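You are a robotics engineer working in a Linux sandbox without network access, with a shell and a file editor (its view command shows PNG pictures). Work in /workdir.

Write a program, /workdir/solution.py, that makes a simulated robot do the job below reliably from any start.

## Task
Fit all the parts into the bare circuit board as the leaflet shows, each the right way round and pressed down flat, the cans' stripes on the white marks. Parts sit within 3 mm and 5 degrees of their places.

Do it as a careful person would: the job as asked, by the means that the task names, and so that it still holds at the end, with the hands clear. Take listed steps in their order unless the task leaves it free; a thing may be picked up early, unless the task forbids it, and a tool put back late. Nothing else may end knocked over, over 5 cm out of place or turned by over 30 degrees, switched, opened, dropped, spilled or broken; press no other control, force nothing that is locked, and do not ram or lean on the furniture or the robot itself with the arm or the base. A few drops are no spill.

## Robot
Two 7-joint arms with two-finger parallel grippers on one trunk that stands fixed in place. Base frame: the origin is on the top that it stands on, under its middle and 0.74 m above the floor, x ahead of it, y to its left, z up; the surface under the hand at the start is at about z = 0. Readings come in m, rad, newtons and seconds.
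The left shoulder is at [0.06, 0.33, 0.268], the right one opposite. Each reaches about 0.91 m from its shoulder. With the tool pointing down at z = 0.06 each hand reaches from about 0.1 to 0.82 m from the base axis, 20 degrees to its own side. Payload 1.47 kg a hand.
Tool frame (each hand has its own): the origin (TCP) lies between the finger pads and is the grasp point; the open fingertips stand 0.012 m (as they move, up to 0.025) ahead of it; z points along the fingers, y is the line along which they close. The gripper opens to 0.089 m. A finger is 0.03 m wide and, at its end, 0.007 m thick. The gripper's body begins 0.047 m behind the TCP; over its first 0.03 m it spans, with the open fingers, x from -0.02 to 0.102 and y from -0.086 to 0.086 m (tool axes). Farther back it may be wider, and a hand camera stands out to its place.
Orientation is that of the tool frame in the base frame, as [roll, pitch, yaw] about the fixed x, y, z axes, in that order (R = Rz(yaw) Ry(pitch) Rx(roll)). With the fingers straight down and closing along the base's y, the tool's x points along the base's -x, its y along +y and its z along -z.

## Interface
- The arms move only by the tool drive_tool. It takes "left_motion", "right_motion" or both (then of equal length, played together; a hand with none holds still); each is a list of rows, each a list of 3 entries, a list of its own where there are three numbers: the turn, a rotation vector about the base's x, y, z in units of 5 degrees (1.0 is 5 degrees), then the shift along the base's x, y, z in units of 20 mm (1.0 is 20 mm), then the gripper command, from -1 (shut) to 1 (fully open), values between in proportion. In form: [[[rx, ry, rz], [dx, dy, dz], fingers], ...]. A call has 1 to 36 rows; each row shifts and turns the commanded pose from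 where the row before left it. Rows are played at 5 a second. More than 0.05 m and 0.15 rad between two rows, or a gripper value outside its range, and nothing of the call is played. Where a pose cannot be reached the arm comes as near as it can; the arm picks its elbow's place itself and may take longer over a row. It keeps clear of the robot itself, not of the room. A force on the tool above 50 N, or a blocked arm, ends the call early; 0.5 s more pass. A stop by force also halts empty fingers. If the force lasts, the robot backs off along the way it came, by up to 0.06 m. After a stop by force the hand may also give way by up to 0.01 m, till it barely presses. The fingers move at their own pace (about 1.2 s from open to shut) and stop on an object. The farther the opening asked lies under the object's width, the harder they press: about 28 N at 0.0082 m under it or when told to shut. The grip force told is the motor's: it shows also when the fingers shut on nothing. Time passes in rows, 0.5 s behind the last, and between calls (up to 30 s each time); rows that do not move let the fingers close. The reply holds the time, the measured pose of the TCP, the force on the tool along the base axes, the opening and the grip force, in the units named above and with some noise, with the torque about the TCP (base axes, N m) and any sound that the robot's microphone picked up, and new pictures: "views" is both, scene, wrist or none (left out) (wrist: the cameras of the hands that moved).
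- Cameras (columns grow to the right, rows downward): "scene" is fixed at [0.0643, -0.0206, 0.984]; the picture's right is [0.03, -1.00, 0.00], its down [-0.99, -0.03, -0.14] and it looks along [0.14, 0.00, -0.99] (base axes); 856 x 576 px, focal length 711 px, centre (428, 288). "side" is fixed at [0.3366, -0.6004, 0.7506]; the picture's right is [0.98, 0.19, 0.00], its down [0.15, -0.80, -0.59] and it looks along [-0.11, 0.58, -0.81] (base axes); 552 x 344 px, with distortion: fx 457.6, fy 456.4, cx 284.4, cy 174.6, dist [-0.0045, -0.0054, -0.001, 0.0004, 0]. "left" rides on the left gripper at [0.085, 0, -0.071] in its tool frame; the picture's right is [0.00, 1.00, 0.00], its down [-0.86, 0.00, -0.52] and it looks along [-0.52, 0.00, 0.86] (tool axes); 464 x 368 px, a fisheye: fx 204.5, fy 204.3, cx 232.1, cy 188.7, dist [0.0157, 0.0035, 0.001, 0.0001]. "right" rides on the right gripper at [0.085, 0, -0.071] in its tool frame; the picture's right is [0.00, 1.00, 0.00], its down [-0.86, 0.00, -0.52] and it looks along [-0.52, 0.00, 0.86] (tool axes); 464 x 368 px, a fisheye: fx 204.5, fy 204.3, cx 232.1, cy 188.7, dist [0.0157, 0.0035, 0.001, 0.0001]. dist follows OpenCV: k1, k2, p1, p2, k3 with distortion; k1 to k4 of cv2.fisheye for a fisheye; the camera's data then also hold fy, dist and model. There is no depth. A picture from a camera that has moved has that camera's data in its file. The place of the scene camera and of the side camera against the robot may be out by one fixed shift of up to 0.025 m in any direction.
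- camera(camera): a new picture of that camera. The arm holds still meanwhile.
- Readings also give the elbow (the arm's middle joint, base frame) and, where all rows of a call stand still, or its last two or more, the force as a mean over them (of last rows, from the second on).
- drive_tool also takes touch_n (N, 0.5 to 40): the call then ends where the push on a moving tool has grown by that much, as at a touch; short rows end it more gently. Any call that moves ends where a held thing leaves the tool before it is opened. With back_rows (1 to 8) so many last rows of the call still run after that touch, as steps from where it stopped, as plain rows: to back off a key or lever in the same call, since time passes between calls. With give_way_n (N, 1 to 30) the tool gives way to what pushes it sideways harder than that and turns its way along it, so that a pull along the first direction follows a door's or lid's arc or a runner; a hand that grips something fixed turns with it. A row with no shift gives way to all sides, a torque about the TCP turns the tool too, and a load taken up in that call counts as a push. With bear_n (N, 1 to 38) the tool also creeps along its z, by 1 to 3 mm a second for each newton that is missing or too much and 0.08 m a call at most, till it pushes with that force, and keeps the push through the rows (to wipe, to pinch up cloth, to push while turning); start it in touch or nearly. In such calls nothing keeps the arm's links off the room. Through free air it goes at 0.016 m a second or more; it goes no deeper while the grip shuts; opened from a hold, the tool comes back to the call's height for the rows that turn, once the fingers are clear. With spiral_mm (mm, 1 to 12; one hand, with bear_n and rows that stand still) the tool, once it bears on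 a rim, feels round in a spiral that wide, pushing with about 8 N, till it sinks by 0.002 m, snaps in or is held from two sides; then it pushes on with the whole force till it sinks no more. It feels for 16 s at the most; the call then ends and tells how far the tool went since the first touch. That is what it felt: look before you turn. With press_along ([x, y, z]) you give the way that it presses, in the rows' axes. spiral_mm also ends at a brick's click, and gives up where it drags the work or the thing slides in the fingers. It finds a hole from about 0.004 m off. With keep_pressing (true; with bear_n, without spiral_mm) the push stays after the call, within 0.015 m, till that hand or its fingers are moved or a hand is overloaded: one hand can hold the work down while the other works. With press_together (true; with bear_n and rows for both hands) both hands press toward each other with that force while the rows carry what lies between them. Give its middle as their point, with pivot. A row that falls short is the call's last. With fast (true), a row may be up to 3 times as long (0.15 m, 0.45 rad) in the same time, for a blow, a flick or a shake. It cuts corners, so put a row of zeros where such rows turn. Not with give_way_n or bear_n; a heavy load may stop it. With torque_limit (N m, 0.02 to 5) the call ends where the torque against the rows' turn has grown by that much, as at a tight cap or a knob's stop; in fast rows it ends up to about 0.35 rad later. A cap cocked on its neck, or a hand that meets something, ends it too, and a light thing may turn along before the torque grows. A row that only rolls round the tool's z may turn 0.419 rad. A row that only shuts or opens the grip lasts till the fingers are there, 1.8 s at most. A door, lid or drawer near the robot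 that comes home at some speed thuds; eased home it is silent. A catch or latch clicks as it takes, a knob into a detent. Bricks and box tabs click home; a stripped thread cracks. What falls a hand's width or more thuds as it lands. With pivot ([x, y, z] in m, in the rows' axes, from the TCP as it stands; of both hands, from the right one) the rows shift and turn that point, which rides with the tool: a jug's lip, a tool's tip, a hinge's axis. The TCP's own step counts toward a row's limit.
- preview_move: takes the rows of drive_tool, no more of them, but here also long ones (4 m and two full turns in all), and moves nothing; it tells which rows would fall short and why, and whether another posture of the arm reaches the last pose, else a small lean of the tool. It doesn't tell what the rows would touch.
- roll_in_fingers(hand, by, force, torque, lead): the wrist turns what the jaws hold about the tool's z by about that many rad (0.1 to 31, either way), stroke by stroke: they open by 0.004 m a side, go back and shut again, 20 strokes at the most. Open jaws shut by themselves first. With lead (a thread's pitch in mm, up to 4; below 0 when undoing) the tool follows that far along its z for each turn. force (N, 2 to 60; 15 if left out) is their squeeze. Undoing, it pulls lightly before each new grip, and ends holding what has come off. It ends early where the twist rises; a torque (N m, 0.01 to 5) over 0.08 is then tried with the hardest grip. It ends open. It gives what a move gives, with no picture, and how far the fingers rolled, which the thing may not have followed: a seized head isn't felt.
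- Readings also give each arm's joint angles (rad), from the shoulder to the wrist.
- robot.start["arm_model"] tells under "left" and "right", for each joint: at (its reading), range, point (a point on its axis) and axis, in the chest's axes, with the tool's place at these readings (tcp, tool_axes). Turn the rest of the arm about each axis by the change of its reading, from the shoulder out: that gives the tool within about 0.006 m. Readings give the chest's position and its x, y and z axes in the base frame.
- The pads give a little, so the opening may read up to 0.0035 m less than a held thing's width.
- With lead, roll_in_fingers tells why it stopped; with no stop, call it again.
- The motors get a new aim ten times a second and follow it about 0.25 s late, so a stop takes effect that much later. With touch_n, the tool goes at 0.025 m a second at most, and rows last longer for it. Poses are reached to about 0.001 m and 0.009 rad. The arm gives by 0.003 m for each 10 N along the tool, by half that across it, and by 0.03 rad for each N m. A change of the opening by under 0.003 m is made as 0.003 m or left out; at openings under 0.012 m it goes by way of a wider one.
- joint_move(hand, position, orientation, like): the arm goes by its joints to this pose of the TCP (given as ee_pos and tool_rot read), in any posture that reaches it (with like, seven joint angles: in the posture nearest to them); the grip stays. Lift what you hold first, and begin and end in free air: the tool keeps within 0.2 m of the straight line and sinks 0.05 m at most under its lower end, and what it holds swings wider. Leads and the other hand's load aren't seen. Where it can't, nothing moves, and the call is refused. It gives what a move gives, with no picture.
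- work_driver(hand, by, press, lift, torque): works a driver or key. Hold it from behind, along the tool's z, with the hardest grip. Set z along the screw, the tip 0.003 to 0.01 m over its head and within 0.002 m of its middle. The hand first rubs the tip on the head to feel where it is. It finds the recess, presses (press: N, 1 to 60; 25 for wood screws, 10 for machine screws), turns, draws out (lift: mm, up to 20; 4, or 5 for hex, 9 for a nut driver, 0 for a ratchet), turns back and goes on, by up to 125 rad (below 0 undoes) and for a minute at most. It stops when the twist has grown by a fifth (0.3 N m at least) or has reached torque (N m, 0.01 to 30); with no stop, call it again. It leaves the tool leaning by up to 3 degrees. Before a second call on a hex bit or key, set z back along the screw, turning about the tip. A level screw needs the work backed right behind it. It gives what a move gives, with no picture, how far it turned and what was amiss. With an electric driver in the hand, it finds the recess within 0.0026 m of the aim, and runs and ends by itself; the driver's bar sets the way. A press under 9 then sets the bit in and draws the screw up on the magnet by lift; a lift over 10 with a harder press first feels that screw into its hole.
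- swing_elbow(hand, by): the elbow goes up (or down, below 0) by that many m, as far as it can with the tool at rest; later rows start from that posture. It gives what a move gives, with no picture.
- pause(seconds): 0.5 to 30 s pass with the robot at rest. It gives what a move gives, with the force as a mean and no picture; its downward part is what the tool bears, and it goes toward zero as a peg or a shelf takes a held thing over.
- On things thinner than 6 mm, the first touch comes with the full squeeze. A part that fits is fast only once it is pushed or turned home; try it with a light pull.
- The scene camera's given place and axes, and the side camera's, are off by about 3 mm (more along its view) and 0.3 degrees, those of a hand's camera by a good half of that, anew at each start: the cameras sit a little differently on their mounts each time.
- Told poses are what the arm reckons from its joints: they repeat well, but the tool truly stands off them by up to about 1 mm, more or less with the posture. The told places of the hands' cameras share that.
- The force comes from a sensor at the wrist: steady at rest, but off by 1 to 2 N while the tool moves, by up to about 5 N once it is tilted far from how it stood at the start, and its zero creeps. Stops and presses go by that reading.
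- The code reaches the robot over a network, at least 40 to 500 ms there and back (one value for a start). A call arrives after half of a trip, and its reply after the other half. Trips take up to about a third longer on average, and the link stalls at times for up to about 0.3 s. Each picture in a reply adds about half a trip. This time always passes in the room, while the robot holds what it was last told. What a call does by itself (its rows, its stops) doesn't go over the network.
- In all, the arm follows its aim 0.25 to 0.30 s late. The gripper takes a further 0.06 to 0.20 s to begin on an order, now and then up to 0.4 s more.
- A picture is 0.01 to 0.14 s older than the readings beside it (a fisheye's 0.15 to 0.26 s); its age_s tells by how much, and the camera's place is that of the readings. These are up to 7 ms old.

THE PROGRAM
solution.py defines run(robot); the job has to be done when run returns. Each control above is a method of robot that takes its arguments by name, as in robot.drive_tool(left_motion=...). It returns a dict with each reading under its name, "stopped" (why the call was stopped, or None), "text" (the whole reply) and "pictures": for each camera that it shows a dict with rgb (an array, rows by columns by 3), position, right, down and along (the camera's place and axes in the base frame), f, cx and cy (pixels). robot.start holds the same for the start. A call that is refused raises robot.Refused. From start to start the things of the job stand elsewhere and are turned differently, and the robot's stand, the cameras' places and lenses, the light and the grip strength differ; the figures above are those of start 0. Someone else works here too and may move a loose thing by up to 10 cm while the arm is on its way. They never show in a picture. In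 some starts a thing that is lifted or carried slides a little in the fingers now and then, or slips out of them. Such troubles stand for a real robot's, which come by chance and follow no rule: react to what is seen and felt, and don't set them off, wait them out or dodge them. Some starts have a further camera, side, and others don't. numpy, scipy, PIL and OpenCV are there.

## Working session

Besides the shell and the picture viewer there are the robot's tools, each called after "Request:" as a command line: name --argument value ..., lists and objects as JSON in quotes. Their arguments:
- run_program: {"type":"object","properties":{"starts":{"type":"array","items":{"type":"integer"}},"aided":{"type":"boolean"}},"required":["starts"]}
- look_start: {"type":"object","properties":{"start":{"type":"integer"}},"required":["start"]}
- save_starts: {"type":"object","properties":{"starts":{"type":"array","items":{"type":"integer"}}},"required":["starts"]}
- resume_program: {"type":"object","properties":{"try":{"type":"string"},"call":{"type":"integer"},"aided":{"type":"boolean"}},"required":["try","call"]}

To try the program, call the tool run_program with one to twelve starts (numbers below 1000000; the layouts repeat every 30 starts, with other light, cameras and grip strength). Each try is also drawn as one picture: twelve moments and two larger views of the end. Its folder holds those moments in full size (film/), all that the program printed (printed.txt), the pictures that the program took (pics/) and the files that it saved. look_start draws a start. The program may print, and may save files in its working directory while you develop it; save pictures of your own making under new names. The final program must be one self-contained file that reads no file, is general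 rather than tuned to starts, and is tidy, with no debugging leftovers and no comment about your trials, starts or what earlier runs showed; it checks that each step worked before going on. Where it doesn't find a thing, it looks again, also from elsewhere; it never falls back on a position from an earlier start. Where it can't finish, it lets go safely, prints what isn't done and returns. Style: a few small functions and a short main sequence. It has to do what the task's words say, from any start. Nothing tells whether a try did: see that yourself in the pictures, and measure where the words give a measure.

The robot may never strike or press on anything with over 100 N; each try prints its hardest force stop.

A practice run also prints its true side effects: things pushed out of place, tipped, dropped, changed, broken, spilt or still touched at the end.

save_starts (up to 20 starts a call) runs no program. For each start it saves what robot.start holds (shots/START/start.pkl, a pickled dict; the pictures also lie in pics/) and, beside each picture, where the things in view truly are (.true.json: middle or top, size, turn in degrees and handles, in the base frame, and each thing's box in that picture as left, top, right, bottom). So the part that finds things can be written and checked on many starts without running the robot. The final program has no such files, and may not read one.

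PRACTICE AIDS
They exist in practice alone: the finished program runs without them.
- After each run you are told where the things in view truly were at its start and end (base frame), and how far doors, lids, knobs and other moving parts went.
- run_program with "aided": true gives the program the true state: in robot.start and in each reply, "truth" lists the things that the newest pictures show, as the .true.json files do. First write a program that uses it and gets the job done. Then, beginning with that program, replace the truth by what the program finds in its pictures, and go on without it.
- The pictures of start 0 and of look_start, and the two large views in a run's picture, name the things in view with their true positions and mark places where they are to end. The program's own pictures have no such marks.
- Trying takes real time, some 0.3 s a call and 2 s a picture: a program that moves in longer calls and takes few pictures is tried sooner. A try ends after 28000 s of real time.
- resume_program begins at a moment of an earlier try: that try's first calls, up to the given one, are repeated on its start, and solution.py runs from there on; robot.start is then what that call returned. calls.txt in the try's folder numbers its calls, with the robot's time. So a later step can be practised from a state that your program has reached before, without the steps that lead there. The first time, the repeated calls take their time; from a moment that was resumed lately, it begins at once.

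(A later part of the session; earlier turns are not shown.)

```bash
cd /workdir; cat dev/geo.py dev/bd.py dev/model0.py dev/lib0.py dev/lib1.py
```

```text
import numpy as np,cv2
def axes(c):
    R=np.array([c['right'],c['down'],c['along']],float)
    u,_,v=np.linalg.svd(R); return u@v
def project(c,P):
    q=(np.asarray(P,float)-c['position'])@axes(c).T
    if c.get('model')=='fisheye':
        r=np.hypot(q[...,0],q[...,1])+1e-12;t=np.arctan2(r,q[...,2]);k=c['dist'];t2=t*t
        s=t*(1+t2*(k[0]+t2*(k[1]+t2*(k[2]+t2*k[3]))))/r
    else: s=1/q[...,2]
    return np.stack([c['cx']+c['f']*q[...,0]*s,c['cy']+c.get('fy',c['f'])*q[...,1]*s],-1)
def ray(c,uv):
    uv=np.asarray(uv,float);x=(uv[...,0]-c['cx'])/c['f'];y=(uv[...,1]-c['cy'])/c.get('fy',c['f'])
    if c.get('model')=='fisheye':
        d=np.hypot(x,y)+1e-12;t=d.copy();k=c['dist']
        for _ in range(8):
            t2=t*t;t=d/(1+t2*(k[0]+t2*(k[1]+t2*(k[2]+t2*k[3]))))
        q=np.stack([x/d*np.sin(t),y/d*np.sin(t),np.cos(t)],-1)
    else:
        q=np.stack([x,y,np.ones_like(x)],-1);q/=np.linalg.norm(q,axis=-1,keepdims=True)
    return q@axes(c)
def hit(c,uv,z):
    d=ray(c,uv);return c['position']+d*((z-c['position'][2])/d[...,2])[...,None]
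def ortho(c,x0,x1,y0,y1,z,res):
    X,Y=np.meshgrid(np.arange(x1,x0,-res),np.arange(y1,y0,-res),indexing='ij')
    uv=project(c,np.stack([X,Y,np.full_like(X,z)],-1)).astype(np.float32)
    return cv2.remap(c['rgb'],uv[...,0],uv[...,1],cv2.INTER_CUBIC)
from geo import *
from scipy.optimize import least_squares
from scipy.spatial.transform import Rotation as Rot
px=dict(C1=[(684,314),(684,364)],C2=[(683,474),(683,524)],C3=[(683,634),(683,684)],Q1=[(843,312),(1164,314),(1003,359)],Q2=[(1297,315),(1617,315),(1457,361)],
T1=[(936,478),(1070,480),(902,691),(969,691),(1036,692),(1103,692)],C4=[(1337,508),(1337,574)],L1=[(1589,514),(1589,647)],C5=[(1263,733),(1409,733)],C6=[(1263,886),(1410,886)],
K1=[(1536,820),(1623,860),(1536,900)],BZ=[(830,791),(881,791)],U1=[(956,886),(989,886),(1157,886)],T2=[(683,819),(643,900),(723,900)],J1=[(444,860),(495,860)])
names=[k for k in px for _ in px[k]]
H0=np.array([[0.335-r*0.00015,0.125-c*0.00015,0.0193] for k in px for c,r in px[k]])
res=0.0002
g=np.arange(-12,13)*res
rr=np.hypot(*np.meshgrid(g,g))
ring=cv2.GaussianBlur(((rr>0.001)&(rr<0.0021)).astype(np.float32),(0,0),1.5)
def find(c,P,rad=0.003):
    gray=c['rgb'][...,0].astype(np.float32)
    n=12+int(rad/res);g=np.arange(-n,n+1)*res
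    X,Y=np.meshgrid(g,g,indexing='ij')
    uv=project(c,P+np.stack([X,Y,0*X],-1)).astype(np.float32)
    if uv.min()<1 or uv[...,0].max()>462 or uv[...,1].max()>366: return None
    p=cv2.remap(gray,uv[...,0],uv[...,1],cv2.INTER_CUBIC)
    m=cv2.matchTemplate(p,ring,cv2.TM_CCOEFF_NORMED)
    i,j=np.unravel_index(m.argmax(),m.shape)
    if m[i,j]<0.6 or min(i,j)==0 or max(i,j)==len(m)-1: return None
    di=0.5*(m[i-1,j]-m[i+1,j])/(m[i-1,j]-2*m[i,j]+m[i+1,j]);dj=0.5*(m[i,j-1]-m[i,j+1])/(m[i,j-1]-2*m[i,j]+m[i,j+1])
    k=len(m)//2
    return project(c,P+np.array([i+di-k,j+dj-k,0])*res),m[i,j]
def moved(c,x):
    d=dict(c);R=Rot.from_rotvec(x[3:6]).apply(axes(c));d['position']=c['position']+x[:3];d['right'],d['down'],d['along']=R;return d
SITES=dict(
C1=((-52,40),[(0,3.75),(0,-3.75)]),C2=((-52,16),[(0,3.75),(0,-3.75)]),C3=((-52,-8),[(0,3.75),(0,-3.75)]),
Q1=((-4,44),[(-24,0),(24,0),(0,-7)]),Q2=((64,44),[(-24,0),(24,0),(0,-7)]),
T1=((-4,3),[(-10,16),(10,16),(-15,-16),(-5,-16),(5,-16),(15,-16)]),C4=((46,10),[(0,5),(0,-5)]),L1=((84,4),[(0,10),(0,-10)]),
C5=((46,-19),[(-11,0),(11,0)]),C6=((46,-42),[(-11,0),(11,0)]),K1=((82,-38),[(-6,6),(7,0),(-6,-6)]),BZ=((-26,-28),[(-3.8,0),(3.8,0)]),
U1=((4,-42),[(-15,0),(-10,0),(15,0)]),T2=((-52,-38),[(0,6),(-6,-6),(6,-6)]),J1=((-84,-38),[(-3.8,0),(3.8,0)]),F1=((-84,34),[]),F2=((-84,8),[]))
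HOLES=np.array([[c[1]+v,-(c[0]+u),0] for c,h in SITES.values() for u,v in h])/1000
def board_in_view(c,B0):
    # B0: board origin guess (yaw 0); returns camera correction and board pose in the told frame
    H=HOLES+B0;c2=c
    for it in range(2):
        obs=[(i,find(c2,P,0.004 if it==0 else 0.001)) for i,P in enumerate(H)]
        obs=[(i,o[0]) for i,o in obs if o is not None and np.linalg.norm(H[i]-c['position'])<0.2]
        I=np.array([o[0] for o in obs]);U=np.array([o[1] for o in obs])
        s=least_squares(lambda x:(project(moved(c,x),H[I])-U).ravel(),np.zeros(6),loss='cauchy',f_scale=0.3,x_scale=0.001)
        c2=moved(c,s.x)
    R=Rot.from_rotvec(s.x[3:]).inv()
    return R,c['position']+R.apply(B0-c2['position']),len(I)
import numpy as np, pickle, json
from scipy.spatial.transform import Rotation as Rot
DOWN = Rot.from_euler('xyz',[np.pi,0,np.pi])
def down(yaw=0.0,pitch=0.0):
    return Rot.from_euler('z',yaw,degrees=True)*Rot.from_euler('y',pitch,degrees=True)*DOWN
def gcmd(w): return float(np.clip(2*w/0.089-1,-1,1))
class Arm:
    def __init__(s,robot,name,log):
        s.robot,s.name,s.log=robot,name,log
        s.r=robot.start; s.g=gcmd(s.r[name+'_opening']) if s.r[name+'_opening']>0.05 else -1.0
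    @property
    def pos(s): return np.array(s.r[s.name+'_ee_pos'])
    @property
    def rot(s): return Rot.from_euler('xyz',s.r[s.name+'_tool_rot'])
    @property
    def force(s): return np.array(s.r[s.name+'_contact_force'])
    def drive(s,rows,**k):
        s.r=s.robot.drive_tool(**{s.name+'_motion':rows},**k); s.log.append(s.r); return s.r
    def rows(s,d,rv=(0,0,0),step=0.04,ang=0.14,n=1):
        d=np.array(d,float);rv=np.array(rv,float)
        n=max(n,int(np.ceil(np.linalg.norm(d)/step)),int(np.ceil(np.linalg.norm(rv)/ang)))
        return [[(np.degrees(rv)/5/n).tolist(),(d/0.02/n).tolist(),s.g]]*n
    def goto(s,p,R=None,step=0.04,still=1,**k):
        rv=(R*s.rot.inv()).as_rotvec() if R is not None else (0,0,0)
        return s.drive(s.rows(np.array(p)-s.pos,rv,step)+[[[0,0,0],[0,0,0],s.g]]*still,**k)
    def grip(s,w,**k):
        s.g=gcmd(w); return s.drive([[[0,0,0],[0,0,0],s.g]],**k)
    def snap(s,tag=None,cam=None):
        r=s.robot.camera(camera=cam or s.name); r['tag']=tag; s.log.append(r); return r
    def show(s,t=''):
        r=s.r;n=s.name
        print(t,'t=%.1f'%r['time'],r[n+'_ee_pos'],np.round(np.degrees((s.rot*DOWN.inv()).as_rotvec()),2),'F',r[n+'_contact_force'],'T',r[n+'_torque'],'op',r[n+'_opening'],r[n+'_finger_force'],(r['stopped'] or '')[:70],[l[:200] for l in r['text'].split('\n') if not l.startswith(('time','left_','right_','chest','stopped in','left joints','right joints'))])
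    def touch(s,d,n=2.0,step=0.002,**k):
        return s.drive(s.rows([0,0,-d],step=step),touch_n=n,**k)
    def fine(s,p,R):
        for _ in range(3):
            s.goto(p,R,still=0)
            if np.linalg.norm(s.pos-p)<0.00025 and (s.rot*R.inv()).magnitude()<0.003: break
    def truth(s,name):
        return [(t['centre'],t['yaw'],t['tilt']) for t in s.r['truth'] if name in t['name']]
def site(k,B=(0.2453,-0.0302)): return np.array([B[0]+SITES[k][0][1]/1000,B[1]-SITES[k][0][0]/1000,0])
class Arm1(Arm):
    def __init__(s,*a):
        super().__init__(*a);s.aim=s.pos;s.aimR=s.rot;s.side=1 if s.name=='left' else -1
    def sync(s):
        s.aim=np.clip(s.aim,s.pos-0.0007,s.pos+0.0007)
        e=(s.aimR*s.rot.inv()).as_rotvec();s.aimR=Rot.from_rotvec(np.clip(e,-0.006,0.006))*s.rot
    def goto(s,p,R=None,step=0.04,still=0,**k):
        R=s.aimR if R is None else R
        rows=s.rows(np.array(p)-s.aim,(R*s.aimR.inv()).as_rotvec(),step)
        s.aim=np.array(p,float);s.aimR=R
        s.drive(rows+[[[0,0,0],[0,0,0],s.g]]*still,**k)
        if np.linalg.norm(s.pos-p)>0.003 and not k: s.show('SHORT %s'%p)
        s.sync()
    def yaw(s): 
        y=np.degrees((s.rot*DOWN.inv()).as_euler('zyx')[0]);return (y*s.side+100)%360*s.side-100*s.side
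    def turn(s,y):
        y0=s.yaw()
        if abs(y-y0)>120: s.goto(s.aim,down((y+y0)/2))
        s.goto(s.aim,down(y))
def reach(w): return np.interp(w,[0,0.03,0.045,0.06,0.089],[0.025,0.025,0.0237,0.021,0.0125])
PLAN=[('relay','K1',19,3,16),('buzzer','BZ',12,2,10),('small tr','T2',19,4,18),('terminal','J1',16,4,17),('film','C5',26,5,20),('film','C6',26,5,20),
('fuse','F1',19,2,13),('fuse','F2',19,2,13),('black can','C1',16,10,26),('black can','C2',16,10,26),('black can','C3',16,10,26),('card','U1',40,21,28),
('heat sink','Q1',56,27,38),('heat sink','Q2',56,27,38),('brown can','C4',25,22,40),('inductor','L1',16,15,38),('large tr','T1',42,25,42)]
```

```bash
cd /workdir; cat dev/e9.py; cat v/m.py
```

```text
def run(robot):
    log=[]
    np.set_printoptions(precision=1,suppress=True)
    L=Arm1(robot,'left',log);R=Arm1(robot,'right',log)
    T=[(t['name'],t['centre']) for t in robot.start['truth']]+[('large tr',[0.322,0.160,0])]
    Z=np.array([0,0,1.0])
    def park(A):
        A.goto([0.28,A.side*0.1,0.16]) if A.pos[2]<0.2 else None
        A.turn(0) if abs(A.yaw())>90 else None
        A.goto([0.33,A.side*0.25,0.30],down());A.goto([0.33,A.side*0.55,0.30],down(A.side*45))
    def enter(A):
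        A.goto([0.33,A.side*0.25,0.28],down());A.goto([0.26,0,0.13],down())
    def near(A,name,p):
        c=[t for t in A.r['truth'] if name in t['name']]
        return min(c,key=lambda t:np.linalg.norm(np.array(t['centre'])-p)) if c else None
    def rel(A,name,tag):
        t=near(A,name,A.pos-0.03*Z);A.r['stage']=tag
        ex=[l[:90] for l in A.r['text'].split('\n') if l.startswith('heard')]
        print('  ',tag,'t%.0f'%A.r['time'],t and ((np.array(t['centre'])-A.pos)*1000,t['yaw'],t['tilt']),'op %.1f'%(1000*A.r[A.name+'_opening']),'F',A.force,(A.r['stopped'] or '')[:150] if 'as much' not in (A.r['stopped'] or '') else 'touch',ex)
        return t
    def push(A,d,n,step=0.0015):
        A.goto(A.aim-d*Z,touch_n=n,step=step)
        A.aim[2]=A.pos[2]-A.force[2]*0.00045
    cur=None;park(L);park(R)
    try:
      for name,key,w,tip,h in PLAN:
        w/=1000;tip/=1000
        if key[0]=='Q':tip=0.022
        if key=='T1':tip=0.018
        t=[t for t in T if name in t[0]][0];T.remove(t);p=np.array([*t[1][:2],0])
        def cost(A):
            d=np.hypot(p[0]-0.06,p[1]-A.side*0.33);return max(0,0.25-d)*3+max(0,d-0.62)+(0 if A is cur else 0.01)
        A=min((L,R),key=cost)
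        if A is not cur:
            if cur: park(cur)
            enter(A);cur=A
        flip=min(np.hypot(p[0]-0.1-0.06,abs(p[1])-0.33),1)<0.1 and p[0]<0.25
        y=180*A.side if flip else 0
        print('=====',name,key,A.name,y)
        if abs(A.yaw()-y)>5: A.goto([0.26,0,0.13]);A.turn(y)
        A.g=gcmd(w+0.012)
        A.goto(p+0.11*Z,down(y));A.snap((key,'high'))
        t=near(A,name,p)
        if t and (np.linalg.norm(np.array(t['centre'][:2])-p[:2])>0.002 or t['tilt']>2): print('MOVED',t);continue
        z=0.014+tip+reach(w)
        A.goto(p+z*Z,step=0.02)
        A.grip(0);rel(A,name,'grip');off=A.pos-p
        A.goto(A.aim+0.012*Z,step=0.006);rel(A,name,'out');A.goto(p+0.125*Z);rel(A,name,'lifted')
        q=site(key,(0.245,-0.03))+off+(0.0058+(0.006 if key[0]=='F' else 0))*Z
        A.goto([q[0],q[1],0.125]);rel(A,name,'across');A.goto(q+0.018*Z,step=0.02);A.snap((key,'over'));t=rel(A,name,'over')
        if A.r[A.name+'_opening']<w-0.004:
            print('LOST',t);A.goto([q[0],q[1],0.125]);A.snap((key,'lost'));continue
        push(A,0.018,4,0.002);z1=A.pos[2];rel(A,name,'touch %.1f'%(1000*(z1-q[2])))
        push(A,0.02,18);rel(A,name,'push %.1f'%(1000*(A.pos[2]-q[2])));snap='snap' in A.r['text']
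        if not snap and z1-A.pos[2]<0.0012: print('NOT IN')
        A.grip(w+0.004);A.aim=A.pos
        top=0.0198+h/1000+(0.006 if key[0]=='F' else 0)
        A.goto([q[0],q[1],top+0.025+0.012],down(y),step=0.015)
        A.grip(0);push(A,0.035,40);rel(A,name,'top %.1f'%(1000*(A.pos[2]-0.025-top)));snap|='snap' in A.r['text']
        A.aim=A.pos;A.goto([q[0],q[1],0.125],down(y));t=near(A,name,q);print('  END',snap,t and (t['centre'],t['yaw'],t['tilt']))
      park(cur)
    finally:
      pickle.dump(log,open('log.pkl','wb'))
import sys,cv2,numpy as np
# montage: out cols scale files...
out,cols,sc=sys.argv[1],int(sys.argv[2]),float(sys.argv[3])
ims=[cv2.imread(f) for f in sys.argv[4:]]
ims=[cv2.resize(i,None,fx=sc,fy=sc,interpolation=cv2.INTER_CUBIC if sc>1 else cv2.INTER_AREA) for i in ims]
h=max(i.shape[0] for i in ims);w=max(i.shape[1] for i in ims)
rows=-(-len(ims)//cols)
M=np.zeros((rows*h,cols*w,3),np.uint8)
for k,i in enumerate(ims): M[k//cols*h:k//cols*h+i.shape[0],k%cols*w:k%cols*w+i.shape[1]]=i
cv2.imwrite(out,M)
```

```bash
cd /workdir; for s in 0 1 2 3; do echo "#### $s"; grep -E "=====|grip|out |lifted|across|over " runs/013_start$s/printed.txt | sed -e 's/F \[.*//' -e 's/array//g' | awk '/=====/{printf "\n%s %s %s: ", $2,$3,$4; next}{ $2=""; printf "%s | ", $0}' | cut -c1-330; done
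```

```text
#### 0

relay K1 left: grip  (([ 0.3, 0.1, -23.1]), -90.0, 1) op 18.9 | out  (([ 0.5, -0.3, -23.3]), -90.0, 1) op 18.9 | lifted  (([ 0.2, -0.1, -22.4]), -90.0, 1) op 18.9 | across  (([ 0.2, 0.2, -23.4]), -90.0, 1) op 18.9 | over  (([ 0.1, 0.3, -22.6]), -90.0, 1) op 18.9 | 
buzzer BZ right: grip  (([ -0.2, 0. , -25.9]), -90.0, 0) op 12.0 | out  (([ -0.1, 0. , -26.1]), -90.0, 0) op 12.0 | lifted  (([ -0.5, 0.4, -25.8]), -90.0, 0) op 12.0 | across  (([ 0.1, 0.3, -25.6]), -90.0, 0) op 12.0 | over  (([ 0.2, -0.6, -25.6]), -90.0, 0) op 12.0 | 
small tr T2: grip  (([ -0.2, 0.4, -23.3]), -90.0, 0) op 18.9 | out  (([ -0.2, -0.4, -23.2]), -90.0, 0) op 18.9 | lifted  (([ 0.3, 0. , -23.1]), -90.0, 0) op 18.9 | across  (([ -1. , 0.3, -23.2]), -90.0, 0) op 18.9 | over  (([ -0.3, 0.2, -23.2]), -90.0, 0) op 18.9 | 
terminal J1 right: grip  (([ -0.2, 0.1, -22.8]), -90.0, 0) op 16.0 | out  (([ 0. , -0.7, -23.6]), -90.0, 0) op 16.0 | lifted  (([ -0.6, 0.4, -23.4]), -90.0, 0) op 16.0 | across  (([ -0.5, 0.4, -22.7]), -90.0, 0) op 16.0 | over  (([ 0.2, 0.1, -23.1]), -90.0, 0) op 16.0 | 
film C5 left: grip  (([ 0.2, 0.2, -22.7]), -90.0, 0) op 26.0 | out  (([ 0.3, 0.1, -22.8]), -90.0, 0) op 26.0 | lifted  (([ -0.1, -0.3, -22.8]), -90.0, 0) op 26.0 | across  (([ 0.1, 0.1, -22.3]), -90.0, 0) op 26.0 | over  (([ 0.2, 0.4, -22. ]), -90.0, 0) op 26.0 | 
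film C6 left: grip  (([ 0.4, -0.4, -23. ]), -90.0, 0) op 26.0 | out  (([ 0.4, -0.4, -22.7]), -90.0, 0) op 26.0 | lifted  (([ 0.7, 0.2, -22.7]), -90.0, 0) op 26.0 | across  (([ 0. , 0.3, -22.8]), -90.0, 0) op 26.0 | over  (([ 1. , -0.6, -23. ]), -90.0, 0) op 26.0 | 
fuse F1 right: grip  (([ 0. , -0.3, -24.4]), -90.0, 0) op 18.9 | out  (([ 0.1, -0.5, -24.2]), -90.0, 0) op 18.9 | lifted  (([ 0.5, 0.1, -24.1]), -90.0, 0) op 18.9 | across  (([ 0.3, -0.2, -24.4]), -90.0, 0) op 18.9 | over  (([ -0.3, 0.3, -24.2]), -90.0, 0) op 18.9 | 
fuse F2 right: grip  (([ 0.1, -0.5, -23.8]), -90.0, 0) op 18.9 | out  (([ 0. , -0.6, -23.5]), -90.0, 0) op 18.9 | lifted  (([ 0.1, 0.1, -23.6]), -90.0, 0) op 18.9 | across  (([ -0.1, 0. , -23.5]), -90.0, 0) op 18.9 | over  (([ 0.5, -0.1, -23.5]), -90.0, 0) op 18.9 | 
black can C1: grip  (([ -0.2, 0.3, -24.4]), -90.0, 0) op 16.0 | out  (([ 0.2, 0.3, -24.4]), -90.0, 0) op 16.0 | lifted  (([ 0.4, 0. , -24.4]), -90.0, 0) op 16.0 | across  (([ 0.4, 0.1, -23.9]), -90.0, 0) op 16.0 | over  (([ 0.2, 0. , -24. ]), -90.0, 0) op 16.0 | 
black can C2: grip  (([ -0.4, 0.3, -24.3]), -90.0, 0) op 16.0 | out  (([ 0. , 0.3, -24.5]), -90.0, 0) op 16.0 | lifted  (([ 0.4, 0.5, -24.9]), -90.0, 0) op 16.0 | across  (([ 0.1, -0.3, -23.4]), -69.0, 0) op 15.5 | over  (([ 0.1, -0.5, -23.7]), -69.0, 0) op 15.5 | 
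black can C3: grip  (([ 0.1, -0.1, -24.3]), -90.0, 0) op 16.0 | out  (([ 0.5, 0.6, -23.7]), -90.0, 0) op 16.0 | lifted  (([ -0.2, -0.2, -24.4]), -90.0, 0) op 16.0 | across  (([ 0.1, 0. , -23.8]), -90.0, 0) op 16.0 | over  (([ 0.9, -0.1, -23.8]), -90.0, 0) op 16.0 | 
card U1 left: grip  (([ -0.4, -0.3, -34. ]), -90.0, 0) op 39.9 | out  (([ 0. , 0.1, -33.9]), -90.0, 0) op 39.9 | lifted  (([ -0.8, 0. , -34.3]), -90.0, 0) op 39.9 | across  (([ -0.1, 0.3, -36.6]), -90.0, 0) op 39.9 | over  (([ -0.5, -0.2, -36.6]), -90.0, 0) op 39.9 | 
heat sink Q1: grip  (([ 1. , -0.6, -27.4]), -90.0, 0) op 56.1 | out  (([ 0.5, -0.6, -27.6]), -90.0, 0) op 56.1 | lifted  (([ 0.5, -0.2, -27.6]), -90.0, 0) op 56.1 | across  (([ 0.3, -0.3, -27.6]), -90.0, 0) op 56.1 | over  (([ 0.7, -0.4, -27.6]), -90.0, 0) op 56.1 | 
heat sink Q2: grip  (([ 0. , 0.3, -27.6]), -90.0, 0) op 56.1 | out  (([ -0.2, 0.4, -27.9]), -90.0, 0) op 56.1 | lifted  (([ 0.1, 0.4, -27.4]), -90.0, 0) op 56.1 | across  (([ -0.5, -0.7, -27.8]), -90.0, 0) op 56.1 | over  (([ 0.1, -0.4, -27.4]), -90.0, 0) op 56.1 | 
brown can C4: grip  (([ -0.1, -0.3, -30.1]), -90.0, 0) op 24.8 | out  (([ -0.1, -0.4, -30.2]), -90.0, 0) op 24.8 | lifted  (([ -0.4, 0.1, -30.4]), -90.0, 0) op 24.8 | across  (([ -0.4, 0. , -29.7]), -90.0, 0) op 24.8 | over  (([ 0.4, 0. , -30.5]), -90.0, 0) op 24.8 | 
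inductor L1 left: grip  (([ -0.5, -0.8, -24. ]), -90.0, 1) op 14.5 | out  (([ -0.1, -0.2, -24.1]), -90.0, 1) op 14.5 | lifted  (([ -0.2, -0.1, -23.9]), -90.0, 1) op 14.5 | across  (([ -0.2, -0.2, -23.7]), -90.0, 1) op 14.5 | over  (([ -0.3, 0.3, -24.4]), -90.0, 1) op 14.5 | 
large tr T1: grip  None op 42.0 | out  None op 42.0 | lifted  None op 42.0 | across  None op 42.0 | over  None op 42.0 | 
#### 1

relay K1 left: grip  (([ -0.2, -1.2, -22.5]), -90.0, 0) op 18.7 | out  (([ -0.1, -1. , -22.4]), -90.0, 0) op 18.7 | lifted  (([ 0.2, -0.9, -23. ]), -90.0, 0) op 18.7 | across  (([ 0.1, -0.8, -23.2]), -90.0, 0) op 18.7 | over  (([ -0.7, -1.4, -22.9]), -90.0, 0) op 18.7 | 
buzzer BZ right: grip  (([ 0. , -0.1, -25.3]), -90.0, 1) op 12.1 | out  (([ -0.8, -0.1, -25.4]), -90.0, 1) op 12.1 | lifted  (([ 0. , 0.2, -25.4]), -90.0, 1) op 12.1 | across  (([ -0.1, -0.2, -25.5]), -90.0, 1) op 12.1 | over  (([ 0.3, -0.1, -25.4]), -90.0, 1) op 12.1 | 
small tr T2: grip  (([ 0.4, 0.2, -22.6]), -90.0, 0) op 18.7 | out  (([ 0.3, -0.4, -21.9]), -90.0, 0) op 18.7 | lifted  (([ 0.6, 0.6, -22.2]), -90.0, 0) op 18.7 | across  (([ 0.6, 0.7, -22.8]), -90.0, 0) op 18.7 | over  (([ 0.3, 0.1, -22.4]), -90.0, 0) op 18.7 | 
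terminal J1 right: grip  (([ -0.2, 0.3, -23. ]), -90.0, 0) op 16.0 | out  (([ 0.2, 0.6, -23.3]), -90.0, 0) op 16.0 | lifted  (([ 0.3, -0.1, -23.7]), -90.0, 0) op 16.0 | across  (([ 0.3, -0.3, -23. ]), -90.0, 0) op 16.0 | over  (([ 0. , 0.3, -23.8]), -90.0, 0) op 16.0 | 
film C5 left: grip  (([ 0.4, -1. , -22.8]), -90.0, 0) op 25.9 | out  (([ 0.8, -0.6, -22.5]), -90.0, 0) op 25.9 | lifted  (([ 0.1, -0.9, -22.7]), -90.0, 0) op 25.9 | across  (([ 0.4, -1.1, -22.9]), -90.0, 0) op 25.9 | over  (([ 0.5, -0.5, -22.3]), -90.0, 0) op 25.9 | 
film C6 left: grip  (([ -0.6, -1.2, -22.6]), -90.0, 0) op 25.9 | out  (([ -0.8, -1.2, -22.6]), -90.0, 0) op 25.9 | lifted  (([ -0.4, -1.1, -22.4]), -90.0, 0) op 25.9 | across  (([ 0.1, -0.7, -23.2]), -90.0, 0) op 25.9 | over  (([ 0.2, -0.8, -22.5]), -90.0, 0) op 25.9 | 
fuse F1 right: grip  (([ -1. , 0.8, -23.5]), -90.0, 0) op 18.7 | out  (([ -0.1, 0. , -23.1]), -90.0, 1) op 18.7 | lifted  (([ -0.6, 0.4, -23.7]), -90.0, 0) op 18.7 | across  (([ -0.4, 0. , -23.8]), -90.0, 1) op 18.7 | over  (([ -0.3, 0.5, -24.1]), -90.0, 1) op 18.7 | 
fuse F2 right: grip  (([ 0.8, 0.8, -24.1]), -90.0, 0) op 18.7 | out  (([ 0.9, -0.1, -24. ]), -90.0, 0) op 18.7 | lifted  (([ 0.8, 0.4, -23.7]), -90.0, 0) op 18.7 | across  (([ 0.7, 0. , -24.5]), -90.0, 0) op 18.7 | over  (([ 0.7, 0.4, -24.1]), -90.0, 0) op 18.7 | 
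black can C1: grip  (([ -0.6, -0.9, -25. ]), -90.0, 1) op 16.0 | out  (([ -0.3, -0.9, -24.8]), -90.0, 0) op 16.0 | lifted  (([ -0.9, -0.2, -25. ]), -90.0, 0) op 16.0 | across  (([ -1.2, -0.7, -25.1]), -90.0, 0) op 16.0 | over  (([ -1.4, -1.3, -25.3]), -90.0, 0) op 16.0 | 
black can C2: grip  (([ -0.5, -1.2, -25. ]), -90.0, 0) op 16.0 | out  (([ -0.2, -1. , -24.6]), -90.0, 0) op 16.0 | lifted  (([ -0.4, -0.1, -24.8]), -90.0, 0) op 16.0 | across  (([ -1. , -1. , -25.1]), -90.0, 0) op 16.0 | over  (([ -1. , -0.3, -25.3]), -90.0, 0) op 16.0 | 
black can C3: grip  (([ 0. , -0.3, -24.4]), -90.0, 0) op 16.0 | out  (([ 0.1, 0. , -23.9]), -90.0, 0) op 16.0 | lifted  (([ -0.1, -0.9, -24.5]), -90.0, 0) op 16.0 | across  (([ -0.1, -0.5, -24.1]), -90.0, 0) op 16.0 | over  (([ -0.7, -1.3, -24. ]), -90.0, 0) op 16.0 | 
card U1 left: grip  (([ 0.9, -0.8, -34.1]), -90.0, 0) op 40.0 | out  (([ 1.2, -0.5, -33.6]), -90.0, 0) op 40.0 | lifted  (([ 0.7, -0.4, -34.4]), -90.0, 0) op 40.0 | across  (([ 1.3, -0.4, -33.9]), -90.0, 0) op 40.0 | over  (([ 1.2, -0.7, -34.7]), -90.0, 0) op 40.0 | 
heat sink Q1: grip  (([ -0.8, -0.5, -27.9]), -90.0, 0) op 56.0 | out  (([ -0.6, -0.4, -28.2]), -90.0, 0) op 56.0 | lifted  (([ -1.1, -0.6, -28.1]), -90.0, 0) op 56.0 | across  (([ -0.7, -1.1, -28.1]), -90.0, 0) op 56.0 | over  (([ -0.7, -0.6, -28.3]), -90.0, 0) op 56.0 | 
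heat sink Q2: grip  (([ -0.5, 0.4, -28.2]), -90.0, 0) op 56.0 | out  (([ -0.4, 0.6, -28.6]), -90.0, 0) op 56.0 | lifted  (([ -0.8, 0.1, -28.6]), -90.0, 0) op 56.0 | across  (([ 0.1, 0.6, -27.8]), -90.0, 0) op 56.0 | over  (([ -0.1, 0.1, -28.5]), -90.0, 0) op 56.0 | 
brown can C4: grip  (([ -0.4, -0.8, -29.8]), -90.0, 0) op 24.8 | out  (([ 0.2, -0.2, -29.7]), -90.0, 0) op 24.8 | lifted  (([ -0.4, -0.2, -29.6]), -90.0, 0) op 24.8 | across  (([ -0.1, -0.8, -30. ]), -90.0, 0) op 24.8 | over  (([ 0. , -0.2, -30.1]), -90.0, 0) op 24.8 | 
inductor L1 left: grip  (([ -0.7, -0.7, -24.5]), -90.0, 1) op 14.4 | out  (([ -1. , -1. , -23.8]), -90.0, 1) op 14.4 | lifted  (([ -1.3, -1. , -24.3]), -90.0, 1) op 14.4 | across  (([ -0.5, -0.8, -23.9]), -90.0, 1) op 14.4 | over  (([ -0.1, -0.5, -24.3]), -90.0, 0) op 14.4 | 
large tr T1: grip  None op 41.9 | out  None op 41.9 | lifted  None op 41.9 | across  None op 41.9 | over  None op 41.9 | 
#### 2

relay K1 left: grip  (([ -1., 0., -23.]), -90.0, 0) op 18.8 | out  (([ -0.7, -0.1, -23.2]), -90.0, 0) op 18.8 | lifted  (([ -0.6, -0.4, -23.4]), -90.0, 0) op 18.8 | across  (([ -1.1, -0.2, -23.1]), -90.0, 0) op 18.8 | over  (([ -0.8, 0.2, -23.3]), -90.0, 0) op 18.8 | 
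buzzer BZ right: grip  (([ 0. , 0.6, -24.8]), -90.0, 0) op 12.0 | out  (([ -0.1, -0.1, -24.6]), -90.0, 0) op 12.0 | lifted  (([ 0.3, 0.7, -24.9]), -90.0, 0) op 12.0 | across  (([ -0.3, -0.3, -25.9]), -90.0, 0) op 12.0 | over  (([ 0.2, -0.1, -25.4]), -90.0, 0) op 12.0 | 
small tr T2: grip  (([ -0.3, 0.8, -22.4]), -90.0, 0) op 18.8 | out  (([ 0.1, 0.9, -22.6]), -90.0, 0) op 18.8 | lifted  (([ 0.1, 0.4, -22. ]), -90.0, 0) op 18.8 | across  (([ -0.5, -0.2, -23.1]), -90.0, 0) op 18.8 | over  (([ -0.1, 0.2, -22.9]), -90.0, 0) op 18.8 | 
terminal J1 right: grip  (([ 0.2, 0.1, -22.9]), -90.0, 0) op 16.0 | out  (([ 0.3, 0.6, -23. ]), -90.0, 0) op 16.0 | lifted  (([ 0.8, 0. , -23.1]), -90.0, 0) op 16.0 | across  (([ 0., 0., -24.]), -90.0, 0) op 16.0 | over  (([ -0.1, 0.6, -23.4]), -90.0, 0) op 16.0 | 
film C5 left: grip  (([ -0.4, 0.5, -23.3]), -90.0, 0) op 26.0 | out  (([ -0.3, 0.2, -23.7]), -90.0, 0) op 26.0 | lifted  (([ -0.1, -0.1, -23.4]), -90.0, 0) op 26.0 | across  (([ -0.5, -0.4, -23.7]), -90.0, 0) op 26.0 | over  (([ -0.5, -0.3, -23.9]), -90.0, 0) op 26.0 | 
film C6 left: grip  (([ -0.2, 0.4, -23.9]), -90.0, 0) op 26.0 | out  (([ -0.2, -0.1, -23.7]), -90.0, 0) op 26.0 | lifted  (([ -0.3, -0.3, -23.3]), -90.0, 0) op 26.0 | across  (([ -0.6, -0.3, -23.9]), -90.0, 0) op 26.0 | over  (([ -0.3, 0. , -24.3]), -90.0, 0) op 26.0 | 
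fuse F1 right: grip  (([ 0.1, 0.6, -23.1]), -90.0, 0) op 18.8 | out  (([ 0.4, 0.7, -23.2]), -90.0, 0) op 18.8 | lifted  (([ -0.2, 0.1, -23.4]), -90.0, 0) op 18.8 | across  (([ 0. , 0.3, -23.3]), -90.0, 0) op 18.8 | over  (([ -0.1, -0.1, -23.6]), -90.0, 0) op 18.8 | 
fuse F2 right: grip  (([ 0.9, 0.7, -24.2]), -90.0, 0) op 18.8 | out  (([ 1.3, 0.1, -24.5]), -90.0, 0) op 18.8 | lifted  (([ 0.4, 0.3, -23.5]), -90.0, 0) op 18.8 | across  (([ 0.7, -0.1, -24.3]), -90.0, 0) op 18.8 | over  (([ 1.3, 0.5, -24. ]), -90.0, 0) op 18.8 | 
black can C1: grip  (([ -0.7, -0.3, -25.1]), -90.0, 0) op 16.0 | out  (([ -0.5, -0.1, -24.8]), -90.0, 0) op 16.0 | lifted  (([ -0.7, -0.3, -25.6]), -90.0, 0) op 16.0 | across  (([ -0.4, -0.2, -25.2]), -90.0, 0) op 16.0 | over  (([ -0.6, 0.4, -24.5]), -90.0, 0) op 16.0 | 
black can C2: grip  (([ -0.2, -0.4, -25.4]), -90.0, 0) op 16.0 | out  (([ 0. , 0.5, -25.4]), -90.0, 0) op 16.0 | lifted  (([ 0.1, 0.5, -24.7]), -90.0, 0) op 16.0 | across  (([ -0.3, -0.6, -24.8]), -90.0, 0) op 16.0 | over  (([ 0.1, -0.4, -25.6]), -90.0, 0) op 16.0 | 
black can C3: grip  (([ -0.1, 0.2, -25.1]), -90.0, 1) op 16.0 | out  (([ 0. , 0.2, -25.5]), -90.0, 1) op 16.0 | lifted  (([ 0.3, 0.4, -24.6]), -90.0, 1) op 16.0 | across  (([ -0.2, -0.3, -24.8]), -90.0, 1) op 16.0 | over  (([ 0.2, 0.2, -24.7]), -90.0, 1) op 16.0 | 
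card U1 left: grip  (([ 0.6, -0.2, -33.7]), -90.0, 0) op 40.0 | out  (([ 0.5, 0.2, -34.4]), -90.0, 0) op 40.0 | lifted  (([ 0.7, 0. , -34.2]), -90.0, 0) op 40.0 | across  (([ 0.6, 0.3, -34.4]), -90.0, 0) op 40.0 | over  (([ 0.8, 0.2, -33.6]), -90.0, 0) op 40.0 | 
heat sink Q1: grip  (([ 0.9, -0.1, -27.9]), -90.0, 0) op 56.0 | out  (([ 0. , -0.5, -28. ]), -90.0, 0) op 56.0 | lifted  (([ 0.3, 0. , -27.9]), -90.0, 0) op 56.0 | across  (([ 0.9, -0.2, -27.9]), -90.0, 0) op 56.0 | over  (([ 0.4, -0.2, -28. ]), -90.0, 0) op 56.0 | 
heat sink Q2: grip  (([ 0.2, -0.1, -27.8]), -90.0, 0) op 56.0 | out  (([ 0.3, -0.4, -27.8]), -90.0, 0) op 56.0 | lifted  (([ -0.5, -0.4, -27.4]), -90.0, 0) op 56.0 | across  (([ -0.5, 0.5, -27.2]), -90.0, 0) op 56.0 | over  (([ 0.4, 0.4, -27.7]), -90.0, 0) op 56.0 | 
brown can C4: grip  (([ 0.1, 0.4, -30.1]), -90.0, 0) op 24.9 | out  (([ 0.2, -0.5, -30.2]), -90.0, 0) op 24.9 | lifted  (([ 0. , 0.1, -30.4]), -90.0, 0) op 24.9 | across  (([ -0.1, -0.3, -30.3]), -90.0, 0) op 24.9 | over  (([ -0.1, 0.1, -30.6]), -90.0, 0) op 24.9 | 
inductor L1 left: grip  (([ 0.4, -0.5, -24.4]), -90.0, 1) op 14.8 | out  (([ 0.5, -0.4, -24.1]), -90.0, 1) op 14.8 | lifted  (([ 0.9, -0.5, -24. ]), -90.0, 1) op 14.8 | across  (([ 0.5, 0.1, -24.1]), -90.0, 1) op 14.8 | over  (([ 0.2, 0.4, -24.7]), -90.0, 1) op 14.8 | 
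large tr T1: grip  None op 42.0 | out  None op 42.0 | lifted  None op 42.0 | across  None op 42.0 | over  None op 42.0 | 
#### 3

relay K1 left: grip  (([ 0.7, 0.2, -22.8]), -90.0, 0) op 18.9 | out  (([ 0.3, 0.1, -23.1]), -90.0, 0) op 18.9 | lifted  (([ 0.6, -0.3, -23.3]), -90.0, 0) op 18.9 | across  (([ 0.4, -0.7, -22.5]), -90.0, 0) op 18.9 | over  (([ 0.3, 0. , -22.5]), -90.0, 0) op 18.9 | 
buzzer BZ right: grip  (([ 0.2, 0. , -24.6]), -90.0, 0) op 12.1 | out  (([ -0.4, -0.1, -24.9]), -90.0, 0) op 12.1 | lifted  (([ 0. , 0.1, -24.6]), -90.0, 0) op 12.1 | across  (([ 0. , 0.2, -24.9]), -90.0, 1) op 12.1 | over  (([ -0.2, 0.6, -24.3]), -90.0, 0) op 12.1 | 
small tr T2: grip  (([ 0.2, 0.6, -22.8]), -90.0, 0) op 18.9 | out  (([ 0.5, 0.3, -22.4]), -90.0, 0) op 18.9 | lifted  (([ -0.1, 0.6, -22.7]), -90.0, 0) op 18.9 | across  (([ 0.1, 0.9, -22.6]), -90.0, 0) op 18.9 | over  (([ 0.6, 0.4, -22.1]), -90.0, 0) op 18.9 | 
terminal J1 right: grip  (([ 0.5, 0.5, -22.4]), -90.0, 0) op 16.0 | out  (([ 0.5, 0.7, -22.7]), -90.0, 0) op 16.0 | lifted  (([ 0.2, 0.8, -22.5]), -90.0, 0) op 16.0 | across  (([ 0.4, 0.5, -23.1]), -90.0, 0) op 16.0 | over  (([ 1.4, 0.6, -22.8]), -90.0, 0) op 16.0 | 
film C5 left: grip  (([ 0.1, 0.3, -23.3]), -90.0, 0) op 26.0 | out  (([ 0.1, 0.3, -22.8]), -90.0, 0) op 26.0 | lifted  (([ 0.2, -0.1, -22.9]), -90.0, 0) op 26.0 | across  (([ 0.8, -0.2, -22.3]), -90.0, 0) op 26.0 | over  (([ 0.7, -0.1, -23.2]), -90.0, 0) op 26.0 | 
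film C6 left: grip  (([ 0.3, -0.4, -22.9]), -90.0, 0) op 26.0 | out  (([ 0.4, -0.2, -22.6]), -90.0, 0) op 26.0 | lifted  (([ 0.4, -0.1, -22.6]), -90.0, 0) op 26.0 | across  (([ 0.5, -0.6, -21.9]), -90.0, 0) op 26.0 | over  (([ 0.2, 0. , -22.6]), -90.0, 0) op 26.0 | 
fuse F1 right: grip  (([ 0.5, 0.6, -23.8]), -90.0, 0) op 18.9 | out  (([ 0.7, 0.3, -23.9]), -90.0, 0) op 18.9 | lifted  (([ 0.9, 0.4, -23.1]), -90.0, 0) op 18.9 | across  (([ 1.2, 0.9, -24.1]), -90.0, 0) op 18.9 | over  (([ 0.5, 0.6, -23.9]), -90.0, 0) op 18.9 | 
fuse F2 right: grip  (([ -0.1, 0.8, -23.7]), -90.0, 0) op 18.9 | out  (([ 0.1, 0.1, -24.1]), -90.0, 0) op 18.9 | lifted  (([ 0.2, 0.1, -23.8]), -90.0, 0) op 18.9 | across  (([ -0.3, 0.9, -23.9]), -90.0, 0) op 18.9 | over  (([ 0.5, 0.2, -24.3]), -90.0, 0) op 18.9 | 
black can C1: grip  (([ 0. , 0.6, -25.1]), -90.0, 0) op 16.0 | out  (([ -0.2, 0. , -25. ]), -90.0, 0) op 16.0 | lifted  (([ 0.1, 0.4, -25.1]), -90.0, 0) op 16.0 | across  (([ -0.1, -0.6, -24.8]), -90.0, 0) op 16.0 | over  (([ -0.2, 0. , -25.3]), -90.0, 0) op 16.0 | 
black can C2: grip  (([ -0.4, -0.4, -24.9]), -90.0, 0) op 16.0 | out  (([ -0.5, 0.4, -24.6]), -90.0, 0) op 16.0 | lifted  (([ 0.3, -0.3, -24.9]), -90.0, 0) op 16.0 | across  (([ -1. , -0.4, -25.4]), -90.0, 0) op 16.0 | over  (([ -0.7, -0.1, -25.3]), -90.0, 0) op 16.0 | 
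black can C3: grip  (([ -0.1, -0.3, -24.9]), -90.0, 0) op 16.0 | out  (([ -0.1, 0.3, -25.1]), -90.0, 0) op 16.0 | lifted  (([ 0. , 0.2, -24.7]), -90.0, 0) op 16.0 | across  (([ 0. , 0.3, -25. ]), -90.0, 0) op 16.0 | over  (([ -0.5, -0.5, -25. ]), -90.0, 0) op 16.0 | 
card U1 left: grip  (([ 0. , -0.5, -34.4]), -90.0, 0) op 39.9 | out  (([ 0.6, 0.3, -34. ]), -90.0, 0) op 39.9 | lifted  (([ -0.1, -0.3, -34.3]), -90.0, 0) op 39.9 | across  (([ 0.8, 0.2, -33.6]), -90.0, 0) op 39.9 | over  (([ 0.8, 0.3, -33.5]), -90.0, 0) op 39.9 | 
heat sink Q1: grip  (([ 0.2, -0.3, -28. ]), -90.0, 0) op 55.9 | out  (([ -1. , -0.4, -27.2]), -90.0, 0) op 55.9 | lifted  (([ -0.6, -0.6, -27.5]), -90.0, 0) op 55.9 | across  (([ 0.1, -0.1, -27.6]), -90.0, 0) op 55.9 | over  (([ 0. , -0.6, -27.5]), -90.0, 0) op 55.9 | 
heat sink Q2: grip  (([ -0.4, 0.5, -27.2]), -90.0, 0) op 55.9 | out  (([ -0.8, 0.7, -27.4]), -90.0, 0) op 55.9 | lifted  (([ -0.9, 0.1, -27.2]), -90.0, 0) op 55.9 | across  (([ -1.1, 0.1, -26.5]), -90.0, 0) op 55.9 | over  (([ -0.6, 0.3, -26.9]), -90.0, 0) op 55.9 | 
brown can C4: grip  (([ 0.5, -0.1, -29. ]), -90.0, 0) op 24.8 | out  (([ 0.7, 0.1, -29.4]), -90.0, 0) op 24.8 | lifted  (([ 0.1, 0. , -29.4]), -90.0, 0) op 24.8 | across  (([ 0.8, -0.5, -29.1]), -90.0, 0) op 24.8 | over  (([ 0.3, 0.5, -28.5]), -90.0, 0) op 24.8 | 
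inductor L1 left: grip  (([ 1. , -0.5, -23.5]), -90.0, 0) op 14.5 | out  (([ 1.4, -0.5, -24. ]), -90.0, 0) op 14.5 | lifted  (([ 0.9, -0.7, -23.9]), -90.0, 0) op 14.5 | across  (([ 1.1, -0.3, -22.9]), -90.0, 0) op 14.5 | over  (([ 0.9, -0.5, -23.2]), -90.0, 0) op 14.5 | 
large tr T1: grip  None op 42.0 | out  None op 42.0 | lifted  None op 42.0 | across  None op 42.0 | over  None op 42.0 | 
```

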